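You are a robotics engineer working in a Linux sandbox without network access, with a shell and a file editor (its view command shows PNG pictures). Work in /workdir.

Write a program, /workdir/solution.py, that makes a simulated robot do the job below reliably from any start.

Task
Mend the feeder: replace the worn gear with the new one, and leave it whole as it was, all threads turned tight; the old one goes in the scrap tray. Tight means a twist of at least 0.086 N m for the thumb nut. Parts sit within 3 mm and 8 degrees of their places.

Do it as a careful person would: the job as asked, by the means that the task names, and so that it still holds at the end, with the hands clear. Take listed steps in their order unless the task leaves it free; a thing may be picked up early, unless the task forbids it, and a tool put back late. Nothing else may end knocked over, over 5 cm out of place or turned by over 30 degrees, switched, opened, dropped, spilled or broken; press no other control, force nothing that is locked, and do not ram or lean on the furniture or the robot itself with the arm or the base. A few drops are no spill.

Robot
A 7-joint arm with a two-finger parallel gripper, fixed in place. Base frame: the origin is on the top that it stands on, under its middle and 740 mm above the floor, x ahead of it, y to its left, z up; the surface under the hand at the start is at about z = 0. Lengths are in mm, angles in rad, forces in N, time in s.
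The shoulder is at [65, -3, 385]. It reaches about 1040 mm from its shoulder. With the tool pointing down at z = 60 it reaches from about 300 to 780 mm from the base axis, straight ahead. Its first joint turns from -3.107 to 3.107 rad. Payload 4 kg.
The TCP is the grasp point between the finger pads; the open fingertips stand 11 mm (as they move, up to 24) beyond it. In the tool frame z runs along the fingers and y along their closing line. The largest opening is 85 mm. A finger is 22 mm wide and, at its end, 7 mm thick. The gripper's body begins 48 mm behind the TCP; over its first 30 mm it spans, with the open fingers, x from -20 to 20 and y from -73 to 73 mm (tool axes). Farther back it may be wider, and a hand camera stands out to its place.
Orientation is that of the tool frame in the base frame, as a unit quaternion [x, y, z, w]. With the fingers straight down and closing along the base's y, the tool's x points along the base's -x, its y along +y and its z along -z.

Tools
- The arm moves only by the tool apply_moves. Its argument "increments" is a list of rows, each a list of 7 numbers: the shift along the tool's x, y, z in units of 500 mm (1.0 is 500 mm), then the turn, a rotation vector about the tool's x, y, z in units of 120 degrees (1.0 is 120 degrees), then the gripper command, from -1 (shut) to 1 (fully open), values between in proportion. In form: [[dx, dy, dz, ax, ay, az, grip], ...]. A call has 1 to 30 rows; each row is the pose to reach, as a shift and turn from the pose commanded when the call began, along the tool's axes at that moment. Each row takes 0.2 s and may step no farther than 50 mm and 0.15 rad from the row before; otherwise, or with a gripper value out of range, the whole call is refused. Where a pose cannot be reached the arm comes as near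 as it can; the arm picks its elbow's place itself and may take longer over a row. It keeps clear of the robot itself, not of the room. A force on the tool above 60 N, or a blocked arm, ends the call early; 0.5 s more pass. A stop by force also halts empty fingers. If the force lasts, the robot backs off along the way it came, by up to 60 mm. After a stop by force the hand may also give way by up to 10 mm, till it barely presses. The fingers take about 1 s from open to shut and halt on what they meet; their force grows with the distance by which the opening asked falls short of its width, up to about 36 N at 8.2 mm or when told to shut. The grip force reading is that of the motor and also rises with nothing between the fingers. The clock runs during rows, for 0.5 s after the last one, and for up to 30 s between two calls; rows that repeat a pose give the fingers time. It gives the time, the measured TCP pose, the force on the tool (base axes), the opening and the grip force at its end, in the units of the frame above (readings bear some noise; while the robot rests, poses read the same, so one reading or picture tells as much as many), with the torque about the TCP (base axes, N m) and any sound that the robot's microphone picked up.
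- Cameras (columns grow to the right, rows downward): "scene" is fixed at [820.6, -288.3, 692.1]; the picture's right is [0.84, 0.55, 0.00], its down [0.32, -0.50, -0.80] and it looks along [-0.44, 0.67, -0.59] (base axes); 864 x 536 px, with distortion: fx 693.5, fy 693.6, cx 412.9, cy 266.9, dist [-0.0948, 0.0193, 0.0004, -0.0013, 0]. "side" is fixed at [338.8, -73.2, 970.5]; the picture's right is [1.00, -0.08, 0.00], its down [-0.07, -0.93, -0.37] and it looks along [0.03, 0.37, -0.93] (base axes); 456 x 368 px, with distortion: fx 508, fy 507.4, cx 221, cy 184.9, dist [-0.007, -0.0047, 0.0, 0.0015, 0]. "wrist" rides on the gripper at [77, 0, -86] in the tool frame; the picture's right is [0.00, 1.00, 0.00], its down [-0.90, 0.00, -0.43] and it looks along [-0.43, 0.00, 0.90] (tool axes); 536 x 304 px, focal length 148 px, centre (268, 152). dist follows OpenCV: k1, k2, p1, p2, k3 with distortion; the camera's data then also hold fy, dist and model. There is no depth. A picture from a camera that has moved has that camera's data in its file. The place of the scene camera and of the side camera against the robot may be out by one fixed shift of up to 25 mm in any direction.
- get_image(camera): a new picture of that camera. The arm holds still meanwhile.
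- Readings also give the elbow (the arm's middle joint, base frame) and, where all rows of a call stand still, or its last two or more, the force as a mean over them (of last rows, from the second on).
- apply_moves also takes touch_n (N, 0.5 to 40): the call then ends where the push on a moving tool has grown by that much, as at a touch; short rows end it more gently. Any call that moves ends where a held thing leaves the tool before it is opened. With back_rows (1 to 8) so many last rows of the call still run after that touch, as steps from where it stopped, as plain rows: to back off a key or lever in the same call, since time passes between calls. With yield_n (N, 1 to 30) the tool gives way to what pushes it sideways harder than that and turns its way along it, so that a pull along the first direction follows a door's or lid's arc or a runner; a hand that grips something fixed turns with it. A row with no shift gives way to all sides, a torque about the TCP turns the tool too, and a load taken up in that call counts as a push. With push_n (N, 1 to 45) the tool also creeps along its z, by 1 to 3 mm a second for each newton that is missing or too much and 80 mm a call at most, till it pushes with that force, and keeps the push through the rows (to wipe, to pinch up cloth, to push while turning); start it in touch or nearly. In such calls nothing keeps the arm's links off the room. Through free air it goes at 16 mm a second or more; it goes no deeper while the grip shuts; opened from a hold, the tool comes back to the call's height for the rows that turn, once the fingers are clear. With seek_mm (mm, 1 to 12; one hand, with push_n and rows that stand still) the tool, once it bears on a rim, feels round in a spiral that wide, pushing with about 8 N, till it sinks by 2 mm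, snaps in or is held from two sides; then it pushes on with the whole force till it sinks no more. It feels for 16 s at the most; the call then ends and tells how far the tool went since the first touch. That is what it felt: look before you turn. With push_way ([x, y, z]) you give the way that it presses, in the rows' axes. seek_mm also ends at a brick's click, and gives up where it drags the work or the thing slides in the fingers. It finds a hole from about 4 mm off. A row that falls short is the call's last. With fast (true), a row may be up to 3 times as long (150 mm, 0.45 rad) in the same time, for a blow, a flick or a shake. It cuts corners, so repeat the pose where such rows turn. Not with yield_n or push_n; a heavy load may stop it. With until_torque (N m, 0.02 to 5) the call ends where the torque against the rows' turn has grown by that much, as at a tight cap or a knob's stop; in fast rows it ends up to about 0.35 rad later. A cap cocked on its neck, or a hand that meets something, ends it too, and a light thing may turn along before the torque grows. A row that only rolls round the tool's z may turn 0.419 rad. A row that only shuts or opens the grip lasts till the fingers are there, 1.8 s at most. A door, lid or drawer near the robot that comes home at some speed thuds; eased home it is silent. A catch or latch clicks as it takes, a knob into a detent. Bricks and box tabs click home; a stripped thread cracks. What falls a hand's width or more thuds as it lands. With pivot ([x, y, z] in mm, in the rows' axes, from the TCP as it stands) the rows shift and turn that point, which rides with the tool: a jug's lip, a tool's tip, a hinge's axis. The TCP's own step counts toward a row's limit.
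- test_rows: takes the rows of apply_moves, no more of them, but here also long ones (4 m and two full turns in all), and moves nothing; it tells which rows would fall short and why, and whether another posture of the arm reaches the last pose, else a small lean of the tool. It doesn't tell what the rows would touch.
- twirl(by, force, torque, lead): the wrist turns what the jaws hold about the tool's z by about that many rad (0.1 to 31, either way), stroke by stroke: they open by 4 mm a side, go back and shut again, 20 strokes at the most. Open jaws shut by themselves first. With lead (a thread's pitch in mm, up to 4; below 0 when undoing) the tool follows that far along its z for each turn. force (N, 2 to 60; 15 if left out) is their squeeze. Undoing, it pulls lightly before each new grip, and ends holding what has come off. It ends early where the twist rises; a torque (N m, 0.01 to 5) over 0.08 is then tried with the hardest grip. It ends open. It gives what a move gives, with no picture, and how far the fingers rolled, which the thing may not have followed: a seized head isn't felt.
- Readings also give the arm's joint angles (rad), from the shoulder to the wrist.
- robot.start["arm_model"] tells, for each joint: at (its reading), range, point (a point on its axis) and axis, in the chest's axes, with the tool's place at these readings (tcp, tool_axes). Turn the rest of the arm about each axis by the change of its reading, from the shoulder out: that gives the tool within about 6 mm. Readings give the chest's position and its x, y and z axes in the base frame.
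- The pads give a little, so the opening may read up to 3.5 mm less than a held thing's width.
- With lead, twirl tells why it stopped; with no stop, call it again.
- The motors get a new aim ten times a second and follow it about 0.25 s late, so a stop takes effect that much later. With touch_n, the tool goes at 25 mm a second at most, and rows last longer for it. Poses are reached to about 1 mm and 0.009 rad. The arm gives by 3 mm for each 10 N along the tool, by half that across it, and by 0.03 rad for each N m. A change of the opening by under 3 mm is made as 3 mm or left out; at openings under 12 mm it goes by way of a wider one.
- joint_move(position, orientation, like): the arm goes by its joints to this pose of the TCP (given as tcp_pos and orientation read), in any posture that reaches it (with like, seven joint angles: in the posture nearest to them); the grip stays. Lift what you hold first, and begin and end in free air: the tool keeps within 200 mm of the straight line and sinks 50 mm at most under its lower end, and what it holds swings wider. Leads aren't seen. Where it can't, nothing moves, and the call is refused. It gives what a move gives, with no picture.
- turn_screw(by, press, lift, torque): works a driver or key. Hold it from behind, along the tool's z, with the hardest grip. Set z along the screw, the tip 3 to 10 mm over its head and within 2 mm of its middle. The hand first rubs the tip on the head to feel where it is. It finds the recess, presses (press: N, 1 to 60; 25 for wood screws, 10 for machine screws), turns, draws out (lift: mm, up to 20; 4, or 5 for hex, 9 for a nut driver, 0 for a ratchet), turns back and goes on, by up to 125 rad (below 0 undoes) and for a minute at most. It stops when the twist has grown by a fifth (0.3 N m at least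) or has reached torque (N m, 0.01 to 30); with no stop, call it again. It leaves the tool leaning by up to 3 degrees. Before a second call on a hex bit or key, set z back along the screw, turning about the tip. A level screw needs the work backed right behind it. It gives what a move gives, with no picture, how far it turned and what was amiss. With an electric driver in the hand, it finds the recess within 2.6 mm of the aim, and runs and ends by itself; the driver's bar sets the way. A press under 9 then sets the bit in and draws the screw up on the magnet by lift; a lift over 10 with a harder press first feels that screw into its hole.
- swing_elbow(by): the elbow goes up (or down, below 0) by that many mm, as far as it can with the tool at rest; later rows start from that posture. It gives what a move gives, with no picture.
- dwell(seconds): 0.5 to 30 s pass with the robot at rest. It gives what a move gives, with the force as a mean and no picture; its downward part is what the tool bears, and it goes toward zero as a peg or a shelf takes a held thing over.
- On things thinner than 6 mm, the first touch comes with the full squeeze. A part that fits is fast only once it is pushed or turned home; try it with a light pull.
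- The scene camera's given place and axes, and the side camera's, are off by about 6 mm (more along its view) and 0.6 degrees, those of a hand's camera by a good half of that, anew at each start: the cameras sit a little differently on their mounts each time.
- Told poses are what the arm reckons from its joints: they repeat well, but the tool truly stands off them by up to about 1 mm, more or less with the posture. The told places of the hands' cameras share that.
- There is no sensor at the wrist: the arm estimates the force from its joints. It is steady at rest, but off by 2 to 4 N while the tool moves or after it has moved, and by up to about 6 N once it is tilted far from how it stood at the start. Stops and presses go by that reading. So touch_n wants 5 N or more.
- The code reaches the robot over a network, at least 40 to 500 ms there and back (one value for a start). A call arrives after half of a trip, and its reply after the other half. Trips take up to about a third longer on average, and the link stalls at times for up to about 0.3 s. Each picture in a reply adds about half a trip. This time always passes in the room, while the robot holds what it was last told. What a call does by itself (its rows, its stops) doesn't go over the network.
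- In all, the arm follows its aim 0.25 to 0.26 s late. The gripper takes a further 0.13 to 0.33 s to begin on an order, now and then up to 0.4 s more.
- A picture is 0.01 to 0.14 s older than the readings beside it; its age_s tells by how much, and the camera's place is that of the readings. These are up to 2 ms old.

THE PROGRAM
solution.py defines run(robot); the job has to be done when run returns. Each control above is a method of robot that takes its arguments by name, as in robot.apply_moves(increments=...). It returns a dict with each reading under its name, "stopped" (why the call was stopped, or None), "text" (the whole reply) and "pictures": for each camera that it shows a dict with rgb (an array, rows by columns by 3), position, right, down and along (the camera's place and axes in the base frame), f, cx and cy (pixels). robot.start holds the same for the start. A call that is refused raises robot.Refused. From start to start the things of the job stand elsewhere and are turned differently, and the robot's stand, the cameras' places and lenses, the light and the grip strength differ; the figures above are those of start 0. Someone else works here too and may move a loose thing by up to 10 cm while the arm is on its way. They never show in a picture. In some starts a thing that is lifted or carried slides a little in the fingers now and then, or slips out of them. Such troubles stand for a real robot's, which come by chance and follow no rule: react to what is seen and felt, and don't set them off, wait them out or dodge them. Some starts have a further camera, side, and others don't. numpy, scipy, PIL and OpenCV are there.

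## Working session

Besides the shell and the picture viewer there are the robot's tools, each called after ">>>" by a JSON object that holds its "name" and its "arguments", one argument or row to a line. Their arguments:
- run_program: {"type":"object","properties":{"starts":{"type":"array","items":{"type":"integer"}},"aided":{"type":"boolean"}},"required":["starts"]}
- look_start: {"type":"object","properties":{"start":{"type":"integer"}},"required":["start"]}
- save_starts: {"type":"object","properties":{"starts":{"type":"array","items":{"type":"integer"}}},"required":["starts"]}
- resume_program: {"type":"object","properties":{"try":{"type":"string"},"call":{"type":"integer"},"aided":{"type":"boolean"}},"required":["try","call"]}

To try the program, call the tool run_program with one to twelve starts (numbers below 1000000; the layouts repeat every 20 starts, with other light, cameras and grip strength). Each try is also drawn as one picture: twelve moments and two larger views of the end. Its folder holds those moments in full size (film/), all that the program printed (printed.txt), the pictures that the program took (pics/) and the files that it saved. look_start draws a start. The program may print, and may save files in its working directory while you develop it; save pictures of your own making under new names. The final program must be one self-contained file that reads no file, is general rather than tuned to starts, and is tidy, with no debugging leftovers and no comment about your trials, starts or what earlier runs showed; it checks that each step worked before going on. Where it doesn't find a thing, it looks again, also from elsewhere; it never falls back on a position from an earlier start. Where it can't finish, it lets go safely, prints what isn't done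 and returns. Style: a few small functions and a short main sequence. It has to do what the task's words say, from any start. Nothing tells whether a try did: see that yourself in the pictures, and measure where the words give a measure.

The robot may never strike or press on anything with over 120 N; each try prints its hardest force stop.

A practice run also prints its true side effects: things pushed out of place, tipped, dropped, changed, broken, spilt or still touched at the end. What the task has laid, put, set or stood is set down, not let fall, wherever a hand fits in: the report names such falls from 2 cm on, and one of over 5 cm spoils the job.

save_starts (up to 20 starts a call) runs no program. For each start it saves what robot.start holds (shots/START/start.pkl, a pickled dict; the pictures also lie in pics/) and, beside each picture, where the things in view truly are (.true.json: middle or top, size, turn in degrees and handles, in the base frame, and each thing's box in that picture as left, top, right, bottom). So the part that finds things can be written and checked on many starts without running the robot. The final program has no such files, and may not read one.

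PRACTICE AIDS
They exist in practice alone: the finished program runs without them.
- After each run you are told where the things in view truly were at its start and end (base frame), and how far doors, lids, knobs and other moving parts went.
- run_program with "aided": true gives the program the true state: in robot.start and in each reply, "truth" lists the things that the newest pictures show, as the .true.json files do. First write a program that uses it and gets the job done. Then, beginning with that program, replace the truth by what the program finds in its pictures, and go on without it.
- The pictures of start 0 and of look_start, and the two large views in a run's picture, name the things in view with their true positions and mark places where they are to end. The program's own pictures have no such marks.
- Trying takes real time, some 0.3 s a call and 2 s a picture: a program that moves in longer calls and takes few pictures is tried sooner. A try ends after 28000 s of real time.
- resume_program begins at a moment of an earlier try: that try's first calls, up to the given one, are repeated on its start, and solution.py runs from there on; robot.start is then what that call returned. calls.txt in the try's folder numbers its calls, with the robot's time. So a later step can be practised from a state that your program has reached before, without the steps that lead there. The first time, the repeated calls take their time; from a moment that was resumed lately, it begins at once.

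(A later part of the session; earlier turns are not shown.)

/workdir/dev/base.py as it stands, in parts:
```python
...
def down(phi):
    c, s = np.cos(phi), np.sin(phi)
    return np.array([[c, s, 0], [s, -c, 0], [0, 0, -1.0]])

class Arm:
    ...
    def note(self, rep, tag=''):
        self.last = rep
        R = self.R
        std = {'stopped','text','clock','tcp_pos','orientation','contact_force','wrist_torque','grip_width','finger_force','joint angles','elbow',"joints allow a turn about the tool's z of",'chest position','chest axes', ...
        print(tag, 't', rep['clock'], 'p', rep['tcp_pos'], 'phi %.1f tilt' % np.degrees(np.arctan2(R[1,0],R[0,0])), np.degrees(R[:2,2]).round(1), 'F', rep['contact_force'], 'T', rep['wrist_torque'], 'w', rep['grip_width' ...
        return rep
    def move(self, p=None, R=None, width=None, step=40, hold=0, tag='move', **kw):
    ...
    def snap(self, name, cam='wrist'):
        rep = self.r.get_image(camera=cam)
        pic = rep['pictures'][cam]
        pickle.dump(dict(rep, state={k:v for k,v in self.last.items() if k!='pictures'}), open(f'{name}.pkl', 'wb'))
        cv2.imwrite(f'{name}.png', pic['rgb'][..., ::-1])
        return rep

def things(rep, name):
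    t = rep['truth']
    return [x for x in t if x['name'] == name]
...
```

View /tmp/m.png

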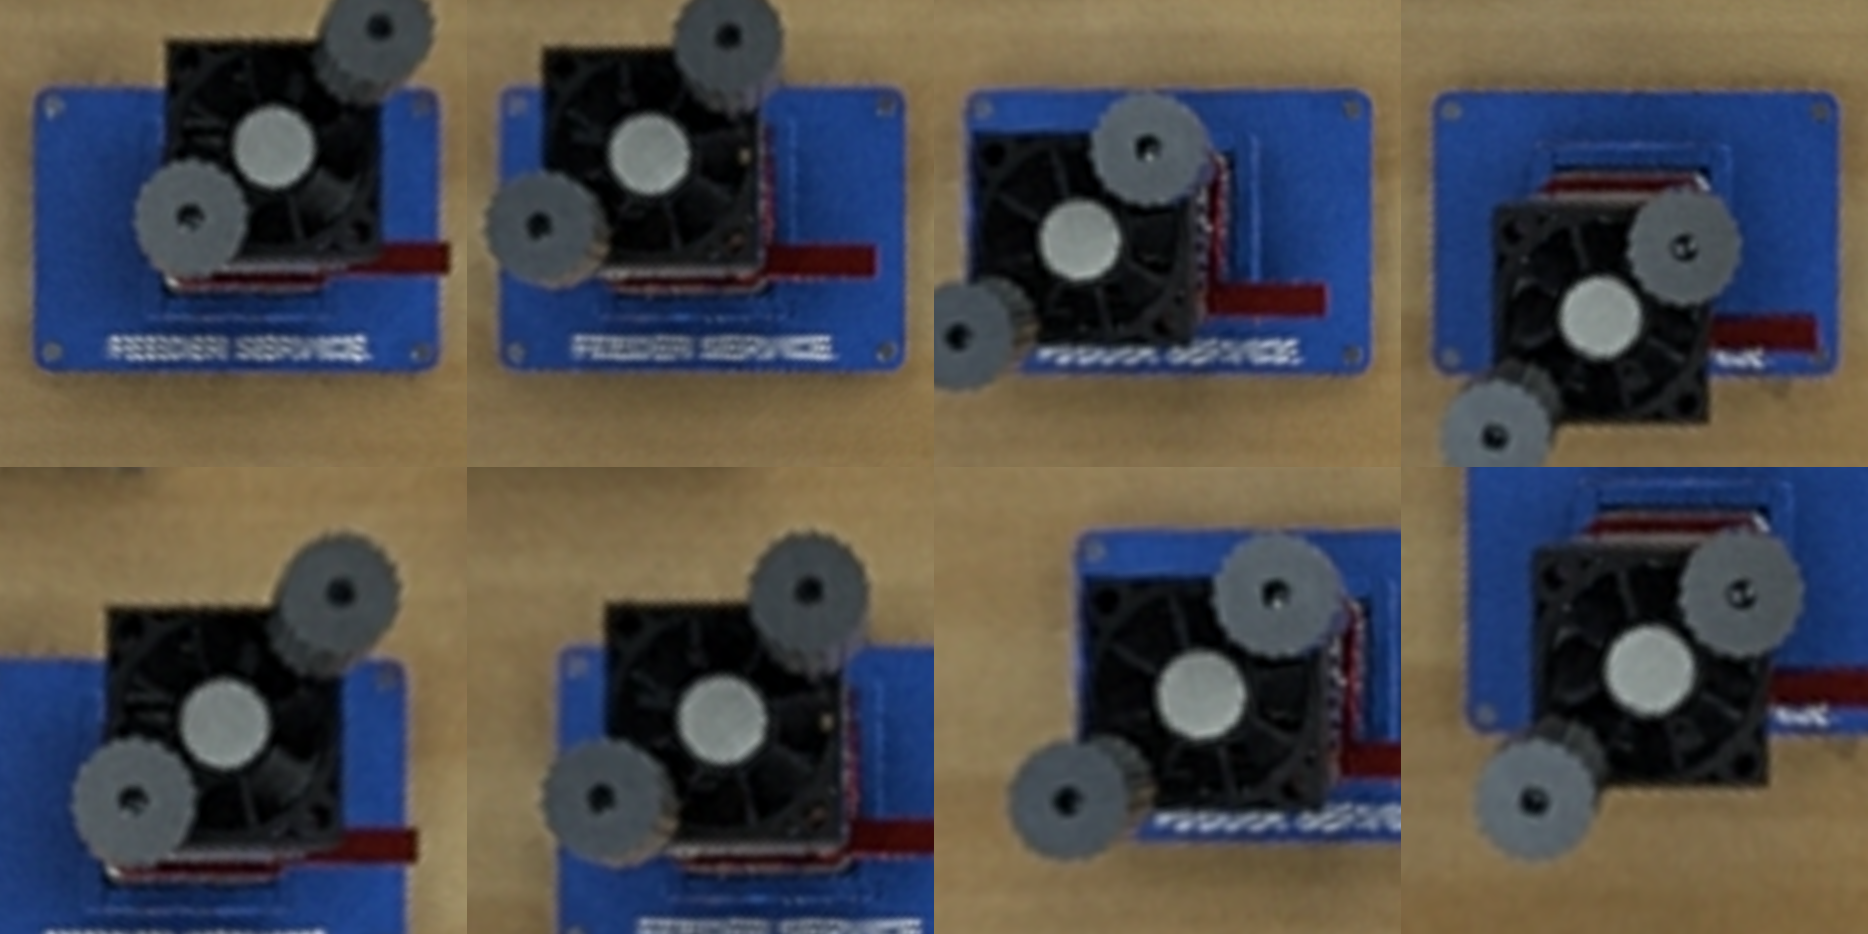

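```bash
cd /workdir && cat > dev/e10.py <<'E'
def run(robot):
    A = Arm(robot)
    f = np.array(things(robot.start, 'cooling fan')[0]['centre'], float)*[1,1,0]
    az = np.arctan2(f[1], f[0])
    A.move(A.p*[1,1,0]+[0,0,400])
    def over(c, phi, z, back=77): return np.array([c[0]-back*np.cos(phi), c[1]-back*np.sin(phi), z])
    phi = az-2.0
    A.note(robot.joint_move(position=list(map(float,over(f,phi,400,0))), orientation=list(Rot.from_matrix(down(phi)).as_quat()), like=[az, .5, 0, 1.3, 0, 1.3, phi - az]), 'joint')
    A.snap('top0')
    A.move(over(f,phi,260,20), down(phi)); A.snap('mid0')
    for i, d in enumerate((-2.0, -1.0, 0, 1.0, 2.0)):
        A.move(over(f,az+d,140,35), down(az+d)); A.snap(f'c{i}')
    A.move(over(f,az+2,260,20), down(az+2)); A.snap('mid1')
    A.move(over(f,az,260,20), down(az)); r=A.snap('mid2')
    A.note(robot.swing_elbow(by=200),'elbow'); print(A.last['joint angles'])
    g = np.array(things(r, 'new gear')[0]['centre'], float)
    fy = np.radians(things(robot.start, 'cooling fan')[0]['yaw'])
    A.move(over(g,fy,200,60), down(fy))
    A.move(over(g,fy,140,60), down(fy)); A.snap('g0')
    A.move(over(g,fy,140,0), down(fy)); A.snap('g1')
    A.snap('scene','scene')
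E
cat dev/base.py dev/e10.py > solution.py
```

```text
(no output)
```

>>> {"name": "run_program", "arguments": {
  "starts": [0,1,2,3,4,5,6,7,8,9],
  "aided": true
}}

```text
start 0: the program ran to its end; ended at 46 s after 26 calls; force stops 0; side effects: none; picture: runs/011_start0/film.png
truly, at the start (base frame, mm): new gear middle [573.0, 242.0, 8.0], turned 66.0 degrees; cooling fan middle [460.0, 300.0, 81.0], turned 0.0 degrees; thumb nut middle [476.0, 315.0, 98.0], turned 0.0 degrees; thumb nut middle [445.0, 284.0, 98.0], turned 0.0 degrees; scrap tray top [625.0, 380.0, 4.0], turned 165.0 degrees; leaflet middle [252.0, 514.0, 133.0], turned -6.0 degrees
truly, at the end (base frame, mm): new gear middle [573.0, 242.0, 8.0], turned 66.0 degrees; cooling fan middle [460.0, 300.0, 81.0], turned 0.0 degrees; thumb nut middle [476.0, 315.0, 98.0], turned 0.0 degrees; thumb nut middle [445.0, 284.0, 98.0], turned 0.0 degrees; scrap tray top [625.0, 380.0, 4.0], turned 165.0 degrees; scrap tray middle [625.0, 380.0, 13.0], turned 165.0 degrees; leaflet middle [252.0, 514.0, 133.0], turned -6.0 degrees
move t 1.1 p [254.3, 383.8, 400.0] phi -179.9 tilt [0.1 0.2] F [-0.5, 0.7, -1.6] T [0.11, 0.04, -0.11] w 85.0 0.0 j7 2.014  
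joint t 13.9 p [460.2, 299.9, 399.9] phi -81.2 tilt [-0.2  0.1] F [-0.1, 0.3, 0.0] T [-0.13, 0.17, -0.12] w 85.0 0.0 j7 -2.053  
move t 16.1 p [457.3, 319.8, 259.8] phi -81.5 tilt [ 0.  -0.2] F [-0.6, -1.5, 0.7] T [0.28, -0.14, -0.01] w 85.0 0.0 j7 -2.091  
move t 18.4 p [455.5, 334.7, 140.5] phi -81.5 tilt [ 0.  -0.2] F [0.0, -0.3, 0.2] T [0.01, 0.05, 0.02] w 85.0 0.0 j7 -2.119  
move t 21.3 p [427.9, 313.7, 139.5] phi -24.2 tilt [0.  0.1] F [1.2, 1.6, 0.8] T [-0.23, 0.32, -0.03] w 85.0 0.0 j7 -1.368  
move t 24.4 p [431.1, 280.9, 139.8] phi 33.0 tilt [0.2 0.1] F [-1.7, 1.4, -0.3] T [-0.23, -0.03, -0.13] w 85.0 0.1 j7 -0.569  
move t 27.7 p [459.5, 265.5, 140.3] phi 90.3 tilt [ 0.  -0.2] F [-1.0, 0.0, 0.1] T [-0.03, -0.02, -0.02] w 85.0 0.1 j7 0.333  
move t 30.7 p [489.8, 281.4, 139.3] phi 148.0 tilt [-0.1  0.1] F [-0.2, 0.1, -0.7] T [0.15, -0.01, -0.02] w 85.0 0.0 j7 1.267  
move t 33.2 p [476.7, 289.4, 261.0] phi 147.8 tilt [-0.1  0.1] F [0.3, -0.1, -1.5] T [0.06, 0.16, -0.18] w 85.0 0.0 j7 1.342  
move t 37.6 p [443.6, 288.6, 259.8] phi 32.6 tilt [-0.1 -0.1] F [0.9, 0.5, 0.0] T [-0.2, 0.32, 0.18] w 85.0 0.0 j7 -0.44  
elbow t 40.0 p [443.7, 288.8, 259.9] phi 32.8 tilt [-0.1 -0.1] F [0.6, 0.1, 0.0] T [-0.08, -0.02, -0.02] w 85.0 0.1 j7 -0.236  {'out of reach, approached as far as the arm can': 'row 1'}
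[0.452, 0.572, -0.298, 1.602, 0.192, 0.997, -0.236]
move t 41.9 p [513.1, 241.8, 199.9] phi 0.0 tilt [0.  0.1] F [-0.8, 1.2, 0.3] T [-0.14, -0.1, 0.1] w 85.0 0.1 j7 -0.569  
move t 43.2 p [513.2, 242.2, 139.6] phi 0.2 tilt [0.1 0. ] F [-1.4, -0.1, 0.7] T [0.06, -0.11, -0.09] w 85.0 0.1 j7 -0.578  
move t 45.1 p [572.8, 242.2, 140.3] phi -0.3 tilt [-0.1  0.1] F [-1.1, 0.5, 0.1] T [-0.07, -0.08, -0.07] w 85.0 0.0 j7 -0.52

start 1: the program ran to its end; ended at 47 s after 26 calls; force stops 0; side effects: none; picture: runs/011_start1/film.png
truly, at the start (base frame, mm): new gear middle [428.0, 386.0, 8.0], turned 64.0 degrees; cooling fan middle [410.0, 300.0, 81.0], turned 0.0 degrees; thumb nut middle [426.0, 315.0, 98.0], turned 0.0 degrees; thumb nut middle [395.0, 284.0, 98.0], turned 0.0 degrees; worn gear middle [410.0, 300.0, 59.0], turned 0.0 degrees; scrap tray top [522.0, 399.0, 4.0], turned -162.0 degrees; leaflet middle [310.0, 579.0, 133.0], turned 0.0 degrees; scrap tray middle [522.0, 399.0, 13.0], turned -162.0 degrees
truly, at the end (base frame, mm): new gear middle [428.0, 386.0, 8.0], turned 64.0 degrees; cooling fan middle [410.0, 300.0, 81.0], turned 0.0 degrees; thumb nut middle [426.0, 315.0, 98.0], turned 0.0 degrees; thumb nut middle [395.0, 284.0, 98.0], turned 0.0 degrees; worn gear middle [410.0, 300.0, 59.0], turned 0.0 degrees; scrap tray top [522.0, 399.0, 4.0], turned -162.0 degrees; scrap tray middle [522.0, 399.0, 13.0], turned -162.0 degrees; leaflet middle [310.0, 579.0, 133.0], turned 0.0 degrees
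move t 1.5 p [389.2, 376.4, 400.4] phi 179.9 tilt [0.  0.1] F [-1.7, -0.7, 2.7] T [-0.05, -0.15, -0.19] w 85.1 0.1 j7 2.225  
joint t 15.0 p [409.5, 299.8, 399.8] phi -78.3 tilt [0.2 0. ] F [-0.2, -0.1, 2.7] T [-0.1, -0.05, 0.06] w 85.1 0.1 j7 -2.114  
move t 17.3 p [406.0, 320.1, 259.6] phi -78.3 tilt [ 0.1 -0.1] F [-1.7, -1.6, 2.1] T [0.22, -0.12, 0.03] w 85.1 0.0 j7 -2.166  
move t 19.5 p [402.6, 334.5, 140.3] phi -78.8 tilt [-0.5  0.1] F [-1.4, -0.6, -0.4] T [-0.17, -0.18, 0.2] w 85.1 0.0 j7 -2.215  
move t 22.6 p [377.8, 312.0, 140.1] phi -20.8 tilt [ 0.2 -0. ] F [-1.5, 0.3, 4.9] T [0.02, -0.19, -0.05] w 85.1 0.0 j7 -1.494  
move t 25.6 p [381.3, 279.5, 140.1] phi 36.4 tilt [ 0.3 -0.1] F [-2.0, 1.7, 1.1] T [-0.26, -0.2, 0.03] w 85.1 0.0 j7 -0.7  
move t 28.7 p [412.1, 265.0, 139.8] phi 93.4 tilt [-0.3  0.3] F [-1.4, -0.6, 0.0] T [-0.03, -0.16, 0.07] w 85.1 0.1 j7 0.209  
move t 31.7 p [441.0, 282.6, 140.1] phi 150.6 tilt [0. 0.] F [-1.2, -1.4, 1.7] T [0.16, -0.17, -0.05] w 85.1 0.0 j7 1.145  
move t 34.2 p [426.4, 290.4, 259.9] phi 150.9 tilt [ 0.1 -0. ] F [0.0, 0.9, 0.9] T [-0.17, 0.09, 0.06] w 85.1 0.0 j7 1.239  
move t 38.7 p [394.9, 288.4, 259.9] phi 36.3 tilt [-0.1 -0.3] F [-0.1, -1.7, 2.4] T [0.14, 0.16, 0.06] w 85.1 0.0 j7 -0.503  
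elbow t 41.0 p [394.7, 288.3, 260.3] phi 36.3 tilt [-0.1 -0.3] F [-0.5, -1.3, 1.4] T [0.19, -0.19, 0.05] w 85.1 0.1 j7 -0.34  {'out of reach, approached as far as the arm can': 'row 1'}
[0.387, 0.525, -0.473, 1.73, 0.284, 0.958, -0.34]
move t 42.8 p [368.1, 386.5, 199.7] phi -0.5 tilt [-0.  -0.1] F [-2.1, -1.7, 1.1] T [0.14, -0.25, 0.13] w 85.1 0.0 j7 -1.079  
move t 44.1 p [368.0, 387.0, 139.7] phi 0.3 tilt [0.1 0.2] F [-1.1, -0.5, 2.6] T [0.06, -0.1, 0.14] w 85.1 0.0 j7 -1.087  
move t 45.9 p [428.0, 384.9, 140.4] phi 0.3 tilt [-0.1  0.2] F [-3.1, -0.6, 2.6] T [-0.01, -0.6, 0.16] w 85.1 0.1 j7 -0.977

start 2: the program crashed; ended at 2 s after 2 calls; force stops 0; side effects: none; picture: runs/011_start2/film.png
truly, at the start (base frame, mm): new gear middle [124.0, 350.0, 8.0], turned -2.0 degrees; cooling fan middle [7.0, 431.0, 81.0], turned 45.0 degrees; thumb nut middle [7.0, 453.0, 98.0], turned 45.0 degrees; thumb nut middle [7.0, 409.0, 98.0], turned 45.0 degrees; worn gear middle [7.0, 431.0, 59.0], turned 45.0 degrees; scrap tray top [67.0, 640.0, 4.0], turned 45.0 degrees; leaflet middle [-276.0, 449.0, 133.0], turned 60.0 degrees
truly, at the end (base frame, mm): new gear middle [124.0, 350.0, 8.0], turned -2.0 degrees; cooling fan middle [7.0, 431.0, 81.0], turned 45.0 degrees; thumb nut middle [7.0, 453.0, 98.0], turned 45.0 degrees; thumb nut middle [7.0, 409.0, 98.0], turned 45.0 degrees; worn gear middle [7.0, 431.0, 59.0], turned 45.0 degrees; scrap tray top [67.0, 640.0, 4.0], turned 45.0 degrees; leaflet middle [-276.0, 449.0, 133.0], turned 60.0 degrees
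move t 1.3 p [-217.9, 305.7, 400.0] phi 180.0 tilt [ 0.  -0.1] F [-0.3, 0.0, 0.0] T [-0.03, -0.04, 0.11] w 85.2 0.1 j7 0.841  
Traceback (most recent call last):
  File "solution.py", line 66, in run
    A.note(robot.joint_move(position=list(map(float,over(f,phi,400,0))), orientation=list(Rot.from_matrix(down(phi)).as_quat()), like=[az, .5, 0, 1.3, 0, 1.3, phi - az]), 'joint')
           ~~~~~~~~~~~~~~~~^^^^^^^^^^^^^^^^^^^^^^^^^^^^^^^^^^^^^^^^^^^^^^^^^^^^^^^^^^^^^^^^^^^^^^^^^^^^^^^^^^^^^^^^^^^^^^^^^^^^^^^^^^^^^^^^^^^^^^^^^^^^^^^^^^^^^^^^^^^^^^
Refused: it found no way there; nothing moved

start 3: the program ran to its end; ended at 40 s after 26 calls; force stops 0; side effects: none; picture: runs/011_start3/film.png
truly, at the start (base frame, mm): new gear middle [161.0, 439.0, 8.0], turned -26.0 degrees; cooling fan middle [148.0, 573.0, 81.0], turned 45.0 degrees; thumb nut middle [148.0, 595.0, 98.0], turned 45.0 degrees; thumb nut middle [148.0, 551.0, 98.0], turned 45.0 degrees; scrap tray top [319.0, 610.0, 4.0], turned -71.0 degrees; leaflet middle [-137.0, 580.0, 133.0], turned 31.0 degrees
truly, at the end (base frame, mm): new gear middle [161.0, 439.0, 8.0], turned -26.0 degrees; cooling fan middle [148.0, 573.0, 81.0], turned 45.0 degrees; thumb nut middle [148.0, 595.0, 98.0], turned 45.0 degrees; thumb nut middle [148.0, 551.0, 98.0], turned 45.0 degrees; scrap tray top [319.0, 610.0, 4.0], turned -71.0 degrees; scrap tray middle [319.0, 610.0, 13.0], turned -71.0 degrees; leaflet middle [-137.0, 580.0, 133.0], turned 31.0 degrees
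move t 0.8 p [-98.9, 449.5, 306.4] phi -179.9 tilt [-0.   0.1] F [0.2, 0.1, -0.3] T [0.01, -0.02, 0.0] w 85.1 0.0 j7 1.047 STOP stopped in row 1: the arm was blocked (arm near the robot's body); the commanded pose is now the measured one {'stops so far': 1}
joint t 10.6 p [148.3, 572.7, 399.8] phi -38.9 tilt [ 0.1 -0.1] F [2.9, -0.9, 0.0] T [0.21, 0.19, -0.07] w 85.1 0.2 j7 -2.016  {'stops so far': 1}
move t 12.8 p [132.1, 586.4, 259.8] phi -39.4 tilt [-0.1  0. ] F [2.3, 0.1, 0.2] T [-0.08, 0.16, 0.01] w 85.1 0.0 j7 -2.032  {'stops so far': 1}
move t 14.9 p [120.7, 595.4, 140.9] phi -38.9 tilt [ 0. -0.] F [1.8, 0.5, 0.7] T [0.05, 0.06, 0.06] w 85.1 0.4 j7 -2.025  {'stops so far': 1}
move t 17.7 p [114.6, 561.5, 139.8] phi 18.2 tilt [0. 0.] F [2.7, -1.0, -0.5] T [0.32, 0.3, 0.18] w 85.1 0.1 j7 -1.201  {'stops so far': 1}
move t 20.6 p [140.2, 539.0, 139.6] phi 75.6 tilt [0.  0.2] F [3.1, -0.2, -0.6] T [-0.05, 0.21, -0.04] w 85.1 0.0 j7 -0.353  {'stops so far': 1}
move t 23.4 p [170.9, 547.4, 140.1] phi 132.9 tilt [0.  0.1] F [2.2, 0.5, 0.2] T [-0.09, 0.21, 0.05] w 85.1 0.0 j7 0.539  {'stops so far': 1}
move t 26.4 p [182.5, 578.9, 139.4] phi -170.0 tilt [-0.1 -0. ] F [2.6, -1.6, 0.4] T [0.27, 0.02, 0.04] w 85.1 0.2 j7 1.463  {'stops so far': 1}
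move t 28.4 p [167.6, 576.8, 260.3] phi -170.0 tilt [0. 0.] F [1.6, -0.5, -1.6] T [-0.05, 0.02, 0.04] w 85.1 0.1 j7 1.511  {'stops so far': 1}
move t 32.7 p [143.6, 554.2, 260.7] phi 75.5 tilt [-0.  -0.2] F [3.1, 0.0, 1.1] T [-0.16, 0.44, -0.03] w 85.1 0.0 j7 -0.319  {'stops so far': 1}
elbow t 34.5 p [143.1, 554.2, 260.2] phi 75.6 tilt [-0.  -0.2] F [1.8, 0.4, 0.8] T [-0.23, 0.2, 0.05] w 85.1 0.1 j7 -0.272  {'out of reach, approached as far as the arm can': 'row 1', 'stops so far': 1}
[1.246, 0.745, -0.33, 1.281, 0.241, 1.157, -0.272]
move t 36.3 p [118.9, 396.1, 199.9] phi 44.7 tilt [0.1 0.3] F [3.1, -0.6, 0.7] T [0.14, 0.39, -0.06] w 85.1 0.1 j7 -0.789  {'stops so far': 1}
move t 37.5 p [118.4, 396.7, 140.1] phi 45.4 tilt [ 0.  -0.4] F [1.5, -1.1, -0.1] T [0.27, 0.05, -0.04] w 85.1 0.1 j7 -0.815  {'stops so far': 1}
move t 39.2 p [160.9, 438.9, 140.0] phi 44.9 tilt [0. 0.] F [1.4, -0.6, 0.6] T [0.14, 0.07, -0.04] w 85.1 0.0 j7 -0.73  {'stops so far': 1}

start 4: the program ran to its end; ended at 43 s after 26 calls; force stops 0; side effects: none; picture: runs/011_start4/film.png
truly, at the start (base frame, mm): new gear middle [654.0, 258.0, 8.0], turned 81.0 degrees; cooling fan middle [510.0, 300.0, 81.0], turned 0.0 degrees; thumb nut middle [526.0, 315.0, 98.0], turned 0.0 degrees; thumb nut middle [495.0, 284.0, 98.0], turned 0.0 degrees; scrap tray top [651.0, 393.0, 4.0], turned 122.0 degrees
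truly, at the end (base frame, mm): new gear middle [654.0, 258.0, 8.0], turned 81.0 degrees; cooling fan middle [510.0, 300.0, 81.0], turned 0.0 degrees; thumb nut middle [526.0, 315.0, 98.0], turned 0.0 degrees; thumb nut middle [495.0, 284.0, 98.0], turned 0.0 degrees; scrap tray top [651.0, 393.0, 4.0], turned 122.0 degrees; scrap tray middle [651.0, 393.0, 13.0], turned 122.0 degrees; leaflet middle [330.0, 554.0, 133.0], turned 3.0 degrees
move t 0.8 p [478.0, 65.9, 400.5] phi 179.9 tilt [0.1 0.1] F [0.1, -0.1, -2.0] T [0.0, 0.03, 0.03] w 85.2 0.1 j7 2.642  
joint t 15.1 p [510.2, 299.7, 400.0] phi -84.2 tilt [-0.2  0.2] F [0.0, -2.5, 0.1] T [0.31, -0.07, 0.07] w 85.2 0.0 j7 -2.014  
move t 16.9 p [508.3, 320.2, 260.0] phi -84.2 tilt [ 0.  -0.3] F [0.2, -0.9, 0.0] T [0.08, -0.09, 0.14] w 85.2 0.0 j7 -2.039  
move t 18.8 p [506.4, 335.3, 139.5] phi -84.1 tilt [0.1 0.1] F [-0.2, -0.3, 0.0] T [-0.11, -0.15, 0.06] w 85.2 0.1 j7 -2.039  
move t 21.7 p [478.5, 315.5, 140.0] phi -26.7 tilt [0.1 0.2] F [1.1, -0.5, -0.3] T [0.02, 0.25, 0.09] w 85.2 0.0 j7 -1.257  
move t 24.4 p [479.4, 281.7, 140.5] phi 30.7 tilt [ 0.1 -0.2] F [0.1, -0.6, -0.8] T [0.09, -0.02, 0.05] w 85.2 0.0 j7 -0.438  
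move t 27.0 p [509.4, 264.9, 140.0] phi 87.6 tilt [-0.1  0.1] F [-1.7, 0.7, 0.2] T [-0.15, -0.32, 0.09] w 85.2 0.1 j7 0.449  
move t 29.7 p [538.6, 279.9, 139.5] phi 145.0 tilt [0. 0.] F [-0.1, -1.2, -0.3] T [0.11, -0.08, 0.15] w 85.2 0.0 j7 1.379  
move t 31.8 p [525.7, 288.8, 260.9] phi 144.9 tilt [-0.1  0.1] F [-1.2, -0.6, -1.3] T [-0.04, -0.21, -0.03] w 85.2 0.1 j7 1.445  
move t 35.8 p [493.8, 289.7, 259.8] phi 30.5 tilt [ 0.1 -0.1] F [0.5, -0.5, -0.9] T [0.07, 0.12, 0.05] w 85.2 0.1 j7 -0.363  
elbow t 37.9 p [493.7, 289.7, 259.8] phi 30.7 tilt [ 0.  -0.1] F [-0.4, -1.0, 0.1] T [0.17, -0.02, 0.03] w 85.2 0.0 j7 -0.126  {'out of reach, approached as far as the arm can': 'row 1'}
[0.506, 0.637, -0.134, 1.454, 0.094, 1.056, -0.126]
move t 39.4 p [594.4, 257.4, 199.5] phi -0.2 tilt [-0.2  0. ] F [-1.2, -1.8, -0.2] T [0.06, -0.18, 0.05] w 85.2 0.0 j7 -0.443  
move t 40.5 p [594.0, 258.6, 140.2] phi 0.0 tilt [0.1 0. ] F [-1.1, -0.1, -0.3] T [-0.05, -0.19, 0.03] w 85.2 0.2 j7 -0.442  
move t 42.0 p [653.6, 257.4, 140.5] phi 0.1 tilt [-0.1 -0. ] F [-1.3, -1.3, 0.1] T [-0.03, -0.21, 0.08] w 85.2 0.0 j7 -0.4

start 5: the program ran to its end; ended at 43 s after 26 calls; force stops 0; side effects: none; picture: runs/011_start5/film.png
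truly, at the start (base frame, mm): new gear middle [734.0, 272.0, 8.0], turned 114.0 degrees; cooling fan middle [460.0, 250.0, 81.0], turned 0.0 degrees; thumb nut middle [476.0, 265.0, 98.0], turned 0.0 degrees; thumb nut middle [445.0, 234.0, 98.0], turned 0.0 degrees; scrap tray top [523.0, 141.0, 4.0], turned 107.0 degrees; scrap tray middle [523.0, 141.0, 13.0], turned 107.0 degrees
truly, at the end (base frame, mm): new gear middle [734.0, 272.0, 8.0], turned 114.0 degrees; cooling fan middle [460.0, 250.0, 81.0], turned 0.0 degrees; thumb nut middle [476.0, 265.0, 98.0], turned 0.0 degrees; thumb nut middle [445.0, 234.0, 98.0], turned 0.0 degrees; scrap tray top [523.0, 141.0, 4.0], turned 107.0 degrees; scrap tray middle [523.0, 141.0, 13.0], turned 107.0 degrees; leaflet middle [471.0, 472.0, 133.0], turned 12.0 degrees
move t 1.2 p [470.7, -4.0, 400.7] phi 180.0 tilt [0.1 0. ] F [-2.3, 1.1, -2.3] T [-0.08, -0.31, -0.07] w 85.2 0.0 j7 -2.429  
joint t 6.5 p [459.7, 250.1, 400.1] phi -86.1 tilt [ 0.  -0.2] F [0.2, -1.0, -1.5] T [0.25, -0.01, -0.13] w 85.2 0.0 j7 -2.066  
move t 9.1 p [459.0, 270.0, 259.9] phi -86.2 tilt [-0.1 -0.1] F [-0.7, 0.1, 0.1] T [0.08, -0.14, -0.02] w 85.2 0.2 j7 -2.103  
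move t 11.7 p [457.2, 285.6, 139.6] phi -85.9 tilt [-0.2  0.3] F [-0.9, 0.3, -0.3] T [-0.02, -0.1, -0.04] w 85.2 0.0 j7 -2.131  
move t 15.0 p [430.3, 266.3, 140.4] phi -28.7 tilt [0.2 0.2] F [0.2, 2.0, -1.2] T [-0.18, 0.01, -0.03] w 85.2 0.1 j7 -1.4  
move t 18.3 p [428.0, 233.7, 140.4] phi 28.5 tilt [ 0.  -0.1] F [-1.1, 1.4, -0.6] T [-0.19, -0.1, 0.02] w 85.2 0.1 j7 -0.614  
move t 21.6 p [458.3, 215.6, 140.2] phi 86.0 tilt [-0.2  0. ] F [-1.0, 1.6, -0.4] T [-0.14, -0.11, -0.08] w 85.2 0.0 j7 0.283  
move t 24.9 p [488.4, 228.5, 139.1] phi 142.9 tilt [ 0.2 -0.1] F [-1.3, 0.8, 0.0] T [-0.04, -0.15, -0.03] w 85.2 0.0 j7 1.199  
move t 27.5 p [475.1, 237.9, 261.0] phi 142.8 tilt [0.4 0.1] F [-0.8, -0.1, -0.6] T [0.04, -0.02, -0.08] w 85.2 0.0 j7 1.286  
move t 32.2 p [442.9, 240.4, 260.0] phi 28.6 tilt [-0.6 -0. ] F [-0.5, 0.4, -1.7] T [-0.03, -0.09, -0.04] w 85.2 0.0 j7 -0.44  
elbow t 34.8 p [443.1, 240.3, 259.5] phi 28.8 tilt [-0.5  0.1] F [-1.1, 0.5, -0.3] T [-0.02, -0.17, 0.0] w 85.2 0.2 j7 -0.227  {'out of reach, approached as far as the arm can': 'row 1'}
[0.333, 0.524, -0.326, 1.696, 0.19, 0.96, -0.227]
move t 37.1 p [673.6, 271.9, 200.5] phi -0.1 tilt [-0.2 -0.3] F [-1.5, -1.2, -1.1] T [0.21, -0.3, -0.01] w 85.2 0.1 j7 -0.471  
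move t 38.5 p [675.0, 272.2, 140.2] phi -0.1 tilt [ 0.3 -0.1] F [0.7, 0.3, 1.2] T [0.06, 0.13, -0.01] w 85.2 0.1 j7 -0.475  
move t 41.0 p [733.4, 271.3, 139.3] phi -0.0 tilt [0.1 0.3] F [-1.0, -0.1, -1.7] T [0.08, -0.03, 0.0] w 85.2 0.0 j7 -0.398

start 6: the program ran to its end; ended at 37 s after 26 calls; force stops 0; side effects: none; picture: runs/011_start6/film.png
truly, at the start (base frame, mm): new gear middle [493.0, -180.0, 8.0], turned 10.0 degrees; cooling fan middle [537.0, -113.0, 81.0], turned -45.0 degrees; thumb nut middle [559.0, -113.0, 98.0], turned -45.0 degrees; thumb nut middle [516.0, -113.0, 98.0], turned -45.0 degrees; scrap tray top [554.0, -272.0, 4.0], turned 27.0 degrees; leaflet middle [638.0, 117.0, 133.0], turned -40.0 degrees
truly, at the end (base frame, mm): new gear middle [493.0, -180.0, 8.0], turned 10.0 degrees; cooling fan middle [537.0, -113.0, 81.0], turned -45.0 degrees; thumb nut middle [559.0, -113.0, 98.0], turned -45.0 degrees; thumb nut middle [516.0, -113.0, 98.0], turned -45.0 degrees; scrap tray top [554.0, -272.0, 4.0], turned 27.0 degrees; scrap tray middle [554.0, -272.0, 13.0], turned 27.0 degrees; leaflet middle [638.0, 117.0, 133.0], turned -40.0 degrees
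move t 1.0 p [479.1, 256.9, 400.4] phi 180.0 tilt [0.1 0.1] F [0.2, 1.1, 0.4] T [-0.14, 0.11, -0.01] w 85.1 0.1 j7 2.433  
joint t 14.4 p [537.0, -112.6, 400.1] phi -126.3 tilt [-0.   0.3] F [-0.4, 1.8, 1.3] T [-0.02, 0.09, -0.16] w 85.1 0.0 j7 -1.948  
move t 15.8 p [548.6, -97.6, 259.7] phi -126.7 tilt [-0.1 -0.2] F [-0.4, -0.6, 1.6] T [0.02, 0.1, -0.03] w 85.1 0.0 j7 -1.998  
move t 17.3 p [558.3, -85.9, 140.2] phi -126.7 tilt [-0.1 -0.2] F [0.0, -0.6, 1.7] T [0.08, 0.02, -0.06] w 85.1 0.2 j7 -2.004  
move t 19.6 p [524.9, -79.5, 140.0] phi -69.0 tilt [ 0.1 -0.3] F [0.7, -0.8, 0.4] T [0.26, 0.19, -0.06] w 85.1 0.1 j7 -1.274  
move t 21.8 p [502.5, -106.7, 139.4] phi -11.8 tilt [-0.1  0.5] F [-0.4, 0.0, -0.1] T [0.08, 0.03, -0.04] w 85.1 0.0 j7 -0.454  
move t 24.1 p [512.9, -137.6, 140.5] phi 45.3 tilt [0.1 0. ] F [-0.7, 0.2, 0.9] T [0.03, 0.09, 0.08] w 85.1 0.0 j7 0.421  
move t 26.4 p [544.0, -147.2, 139.3] phi 102.7 tilt [-0.2 -0. ] F [-1.5, 0.5, 0.1] T [-0.03, -0.02, 0.04] w 85.1 0.1 j7 1.344  
move t 28.0 p [541.2, -131.9, 261.0] phi 102.7 tilt [ 0.3 -0.2] F [-0.6, -1.0, -1.1] T [0.2, -0.01, -0.14] w 85.1 0.0 j7 1.424  
move t 31.7 p [516.9, -108.7, 259.1] phi -11.8 tilt [-0.1  0.2] F [-0.2, -0.2, 0.4] T [0.13, 0.19, -0.05] w 85.1 0.0 j7 -0.33  
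elbow t 33.3 p [517.4, -109.0, 259.6] phi -11.6 tilt [-0.1  0.2] F [0.1, 0.9, 0.2] T [-0.03, 0.11, -0.06] w 85.1 0.1 j7 -0.124  {'out of reach, approached as far as the arm can': 'row 1'}
[-0.429, 0.552, -0.291, 1.639, 0.178, 0.979, -0.124]
move t 34.9 p [450.2, -138.1, 200.3] phi -45.3 tilt [ 0.1 -0.3] F [-0.5, 1.0, 1.7] T [-0.09, 0.06, 0.01] w 85.1 0.1 j7 -0.534  
move t 35.8 p [450.5, -137.0, 139.0] phi -44.7 tilt [-0.3 -0. ] F [0.3, 1.2, 1.8] T [-0.08, 0.15, -0.05] w 85.1 0.0 j7 -0.539  
move t 36.9 p [492.9, -180.1, 140.5] phi -45.2 tilt [-0.   0.3] F [-1.1, 0.3, -0.6] T [0.0, 0.04, -0.05] w 85.1 0.0 j7 -0.473

start 7: the program ran to its end; ended at 39 s after 26 calls; force stops 0; side effects: none; picture: runs/011_start7/film.png
truly, at the start (base frame, mm): new gear middle [603.0, 182.0, 8.0], turned -64.0 degrees; cooling fan middle [510.0, 250.0, 81.0], turned 0.0 degrees; thumb nut middle [526.0, 265.0, 98.0], turned 0.0 degrees; thumb nut middle [494.0, 234.0, 98.0], turned 0.0 degrees; scrap tray top [662.0, 346.0, 4.0], turned 82.0 degrees; scrap tray middle [662.0, 346.0, 13.0], turned 82.0 degrees
truly, at the end (base frame, mm): new gear middle [603.0, 182.0, 8.0], turned -64.0 degrees; cooling fan middle [510.0, 250.0, 81.0], turned 0.0 degrees; thumb nut middle [526.0, 265.0, 98.0], turned 0.0 degrees; thumb nut middle [494.0, 234.0, 98.0], turned 0.0 degrees; scrap tray top [662.0, 346.0, 4.0], turned 82.0 degrees; scrap tray middle [662.0, 346.0, 13.0], turned 82.0 degrees; leaflet middle [339.0, 475.0, 133.0], turned 7.0 degrees
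move t 1.0 p [586.6, 138.3, 400.1] phi 179.9 tilt [-0.1  0. ] F [-1.8, 0.2, -3.5] T [0.14, -0.27, -0.05] w 85.2 0.0 j7 2.541  
joint t 14.9 p [509.9, 249.8, 399.9] phi -88.3 tilt [-0.   0.2] F [0.2, 1.1, -1.4] T [-0.08, 0.04, -0.01] w 85.2 0.0 j7 -2.011  
move t 16.5 p [509.8, 269.9, 259.9] phi -88.7 tilt [ 0.2 -0.1] F [0.9, 1.0, -0.4] T [0.09, 0.06, 0.03] w 85.2 0.1 j7 -2.063  
move t 18.1 p [508.3, 284.9, 139.8] phi -88.7 tilt [ 0.1 -0.2] F [0.6, 0.7, -0.2] T [-0.01, 0.01, 0.11] w 85.2 0.0 j7 -2.07  
move t 20.5 p [480.7, 267.6, 140.3] phi -30.9 tilt [-0.2  0.1] F [1.2, 2.1, -0.7] T [-0.2, 0.1, 0.04] w 85.2 0.0 j7 -1.293  
move t 22.9 p [477.5, 234.5, 139.6] phi 26.2 tilt [ 0.  -0.1] F [0.5, 0.3, -1.8] T [0.08, 0.09, 0.14] w 85.2 0.1 j7 -0.499  
move t 25.4 p [507.0, 215.2, 140.2] phi 83.1 tilt [-0.3  0.2] F [0.1, 1.7, -3.5] T [-0.14, -0.07, 0.06] w 85.2 0.1 j7 0.407  
move t 27.9 p [536.7, 228.2, 140.0] phi 140.7 tilt [ 0.2 -0.1] F [-2.1, 0.1, -0.6] T [0.14, -0.31, -0.04] w 85.2 0.0 j7 1.314  
move t 29.6 p [524.9, 237.4, 260.4] phi 140.8 tilt [0.1 0.1] F [-0.4, 1.6, -2.3] T [0.04, -0.27, 0.09] w 85.2 0.1 j7 1.398  
move t 33.4 p [493.1, 240.6, 260.2] phi 26.1 tilt [-0.2 -0.1] F [0.2, 2.0, -1.3] T [-0.11, 0.16, 0.05] w 85.2 0.1 j7 -0.377  
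elbow t 35.2 p [492.3, 240.9, 259.9] phi 26.4 tilt [-0.2  0.1] F [-0.6, 2.4, -2.1] T [-0.19, -0.06, 0.19] w 85.2 0.1 j7 -0.185  {'out of reach, approached as far as the arm can': 'row 1'}
[0.346, 0.597, -0.253, 1.548, 0.162, 1.021, -0.185]
move t 36.6 p [543.0, 181.5, 199.8] phi -0.3 tilt [-0.2 -0.1] F [0.6, 0.3, -2.8] T [0.0, 0.02, 0.18] w 85.2 0.1 j7 -0.438  
move t 37.6 p [543.1, 182.2, 140.7] phi 0.3 tilt [0.3 0.1] F [0.2, 1.5, -1.6] T [-0.09, 0.01, -0.13] w 85.2 0.1 j7 -0.44  
move t 38.8 p [602.9, 181.1, 138.9] phi -0.2 tilt [-0.3  0.3] F [1.6, 2.6, -1.1] T [-0.28, 0.12, -0.04] w 85.2 0.0 j7 -0.387

start 8: the program ran to its end; ended at 32 s after 26 calls; force stops 0; side effects: none; picture: runs/011_start8/film.png
truly, at the start (base frame, mm): new gear middle [639.0, -305.0, 8.0], turned 89.0 degrees; cooling fan middle [573.0, -148.0, 81.0], turned -45.0 degrees; thumb nut middle [595.0, -148.0, 98.0], turned -45.0 degrees; thumb nut middle [551.0, -148.0, 98.0], turned -45.0 degrees; scrap tray top [735.0, -190.0, 4.0], turned 123.0 degrees
truly, at the end (base frame, mm): new gear middle [639.0, -305.0, 8.0], turned 89.0 degrees; cooling fan middle [573.0, -148.0, 81.0], turned -45.0 degrees; thumb nut middle [595.0, -148.0, 98.0], turned -45.0 degrees; thumb nut middle [551.0, -148.0, 98.0], turned -45.0 degrees; scrap tray top [735.0, -190.0, 4.0], turned 123.0 degrees; scrap tray middle [735.0, -190.0, 13.0], turned 123.0 degrees; leaflet middle [583.0, 123.0, 133.0], turned -42.0 degrees
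move t 1.1 p [450.1, -303.0, 400.6] phi -179.9 tilt [ 0.  -0.1] F [0.4, 1.0, -2.0] T [-0.07, -0.01, 0.06] w 85.3 0.0 j7 -2.379  
joint t 3.4 p [572.9, -147.5, 400.2] phi -129.0 tilt [ 0.2 -0.2] F [0.0, -1.4, -0.1] T [0.31, -0.04, 0.05] w 85.3 0.1 j7 -1.909  
move t 5.4 p [585.7, -132.3, 259.1] phi -129.1 tilt [-0.3  0. ] F [-0.5, 0.1, 1.0] T [-0.03, -0.02, 0.19] w 85.3 0.0 j7 -1.916  
move t 7.6 p [594.4, -120.7, 140.1] phi -129.1 tilt [0.  0.3] F [-0.3, 0.5, 1.2] T [-0.07, 0.03, 0.01] w 85.3 0.0 j7 -1.906  
move t 10.4 p [562.1, -115.2, 140.9] phi -72.0 tilt [ 0.  -0.2] F [0.7, -0.7, -0.1] T [0.06, 0.24, 0.02] w 85.3 0.0 j7 -1.127  
move t 13.2 p [539.4, -138.9, 139.6] phi -14.0 tilt [ 0.1 -0. ] F [-0.1, 1.0, -0.6] T [-0.2, 0.06, 0.02] w 85.3 0.1 j7 -0.3  
move t 16.0 p [547.0, -171.9, 139.7] phi 42.8 tilt [-0.   0.1] F [-1.1, 1.6, -0.3] T [-0.26, -0.02, 0.0] w 85.3 0.0 j7 0.569  
move t 18.8 p [579.8, -182.2, 140.2] phi 100.0 tilt [-0.   0.2] F [-0.3, 1.3, -1.0] T [-0.31, -0.01, 0.09] w 85.3 0.0 j7 1.482  
move t 21.0 p [576.3, -167.2, 260.5] phi 99.7 tilt [-0.   0.2] F [-0.5, 0.4, -1.3] T [-0.04, -0.02, 0.05] w 85.3 0.0 j7 1.534  
move t 25.2 p [553.5, -143.6, 258.9] phi -14.4 tilt [-0.1 -0.5] F [1.4, -0.2, -0.1] T [0.17, 0.17, 0.12] w 85.3 0.0 j7 -0.258  
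elbow t 26.9 p [553.5, -143.5, 258.9] phi -14.1 tilt [ 0.  -0.6] F [0.6, -0.4, -1.0] T [0.19, 0.08, 0.13] w 85.3 0.0 j7 -0.192  {'out of reach, approached as far as the arm can': 'row 1'}
[-0.517, 0.654, -0.398, 1.48, 0.284, 1.061, -0.192]
move t 28.5 p [596.6, -262.9, 199.3] phi -45.2 tilt [-0.2  0.3] F [0.1, 1.4, 0.4] T [-0.19, 0.05, 0.0] w 85.3 0.0 j7 -0.45  
move t 29.7 p [596.3, -263.1, 140.3] phi -45.0 tilt [0.  0.1] F [-0.2, 0.8, 0.8] T [-0.11, -0.05, -0.02] w 85.3 0.2 j7 -0.457  
move t 31.3 p [639.1, -303.4, 140.1] phi -44.9 tilt [ 0.2 -0.2] F [-0.4, 0.2, 0.7] T [-0.13, -0.01, 0.07] w 85.3 0.0 j7 -0.398

start 9: the program ran to its end; ended at 30 s after 26 calls; force stops 0; side effects: none; picture: runs/011_start9/film.png
truly, at the start (base frame, mm): new gear middle [608.0, -213.0, 8.0], turned -75.0 degrees; cooling fan middle [537.0, -184.0, 81.0], turned -45.0 degrees; thumb nut middle [559.0, -184.0, 98.0], turned -45.0 degrees; thumb nut middle [516.0, -184.0, 98.0], turned -45.0 degrees; worn gear middle [537.0, -184.0, 59.0], turned -45.0 degrees; scrap tray top [746.0, -244.0, 4.0], turned -45.0 degrees
truly, at the end (base frame, mm): new gear middle [608.0, -213.0, 8.0], turned -75.0 degrees; cooling fan middle [537.0, -184.0, 81.0], turned -45.0 degrees; thumb nut middle [559.0, -184.0, 98.0], turned -45.0 degrees; thumb nut middle [516.0, -184.0, 98.0], turned -45.0 degrees; worn gear middle [537.0, -184.0, 59.0], turned -45.0 degrees; scrap tray top [746.0, -244.0, 4.0], turned -45.0 degrees; scrap tray middle [746.0, -244.0, 13.0], turned -45.0 degrees; leaflet middle [549.0, 116.0, 133.0], turned -36.0 degrees
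move t 1.4 p [192.9, -387.5, 399.8] phi -180.0 tilt [ 0.1 -0.1] F [0.7, 0.5, 0.2] T [-0.02, 0.16, -0.02] w 85.1 0.1 j7 -1.876  
joint t 4.4 p [537.5, -184.0, 399.2] phi -133.3 tilt [-0.3  0. ] F [0.5, 0.3, -0.1] T [-0.1, 0.13, 0.18] w 85.1 0.0 j7 -1.944  
move t 6.1 p [551.0, -169.0, 261.1] phi -133.4 tilt [0. 0.] F [0.9, -0.1, 1.0] T [0.01, 0.12, -0.02] w 85.1 0.1 j7 -1.967  
move t 7.8 p [561.8, -159.4, 138.9] phi -133.8 tilt [ 0.  -0.1] F [1.0, 0.4, -0.1] T [-0.03, 0.29, 0.04] w 85.1 0.1 j7 -1.997  
move t 10.3 p [528.6, -149.6, 140.3] phi -76.1 tilt [ 0.3 -0.1] F [0.1, 1.1, -0.8] T [-0.04, 0.06, -0.07] w 85.1 0.0 j7 -1.223  
move t 12.8 p [503.5, -172.9, 140.2] phi -18.6 tilt [-0.2  0. ] F [1.5, 1.0, -0.6] T [0.05, 0.31, 0.09] w 85.1 0.1 j7 -0.408  
move t 15.3 p [509.3, -205.7, 140.1] phi 37.9 tilt [-0.   0.1] F [1.6, 1.0, -0.3] T [-0.11, 0.42, 0.12] w 85.1 0.2 j7 0.469  
move t 17.8 p [541.0, -218.6, 140.1] phi 96.1 tilt [0.2 0.3] F [0.1, 1.5, -0.7] T [-0.29, 0.18, 0.08] w 85.1 0.0 j7 1.412  
move t 19.6 p [538.9, -203.9, 260.5] phi 95.5 tilt [ 0.  -0.3] F [0.0, 1.5, -0.3] T [-0.19, 0.08, 0.11] w 85.1 0.1 j7 1.464  
move t 23.5 p [517.9, -176.7, 259.3] phi -19.1 tilt [ 0.1 -0.1] F [1.1, 1.0, -1.2] T [-0.04, 0.06, 0.02] w 85.1 0.1 j7 -0.307  
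elbow t 25.4 p [518.3, -176.9, 259.6] phi -19.0 tilt [ 0.1 -0. ] F [1.1, 0.9, 1.2] T [-0.1, 0.26, -0.08] w 85.1 0.0 j7 -0.108  {'out of reach, approached as far as the arm can': 'row 1'}
[-0.538, 0.588, -0.264, 1.567, 0.173, 1.007, -0.108]
move t 26.9 p [565.3, -170.3, 199.5] phi -45.2 tilt [ 0. -0.] F [1.7, 1.0, 0.1] T [-0.08, 0.35, 0.11] w 85.1 0.0 j7 -0.538  
move t 28.0 p [565.4, -171.1, 140.5] phi -44.6 tilt [-0.1  0. ] F [1.4, 0.5, -1.4] T [-0.16, 0.28, 0.12] w 85.1 0.0 j7 -0.534  
move t 29.3 p [607.6, -212.4, 139.2] phi -45.0 tilt [-0.2  0.2] F [0.8, -0.4, 0.0] T [0.04, 0.19, 0.03] w 85.1 0.0 j7 -0.48
```

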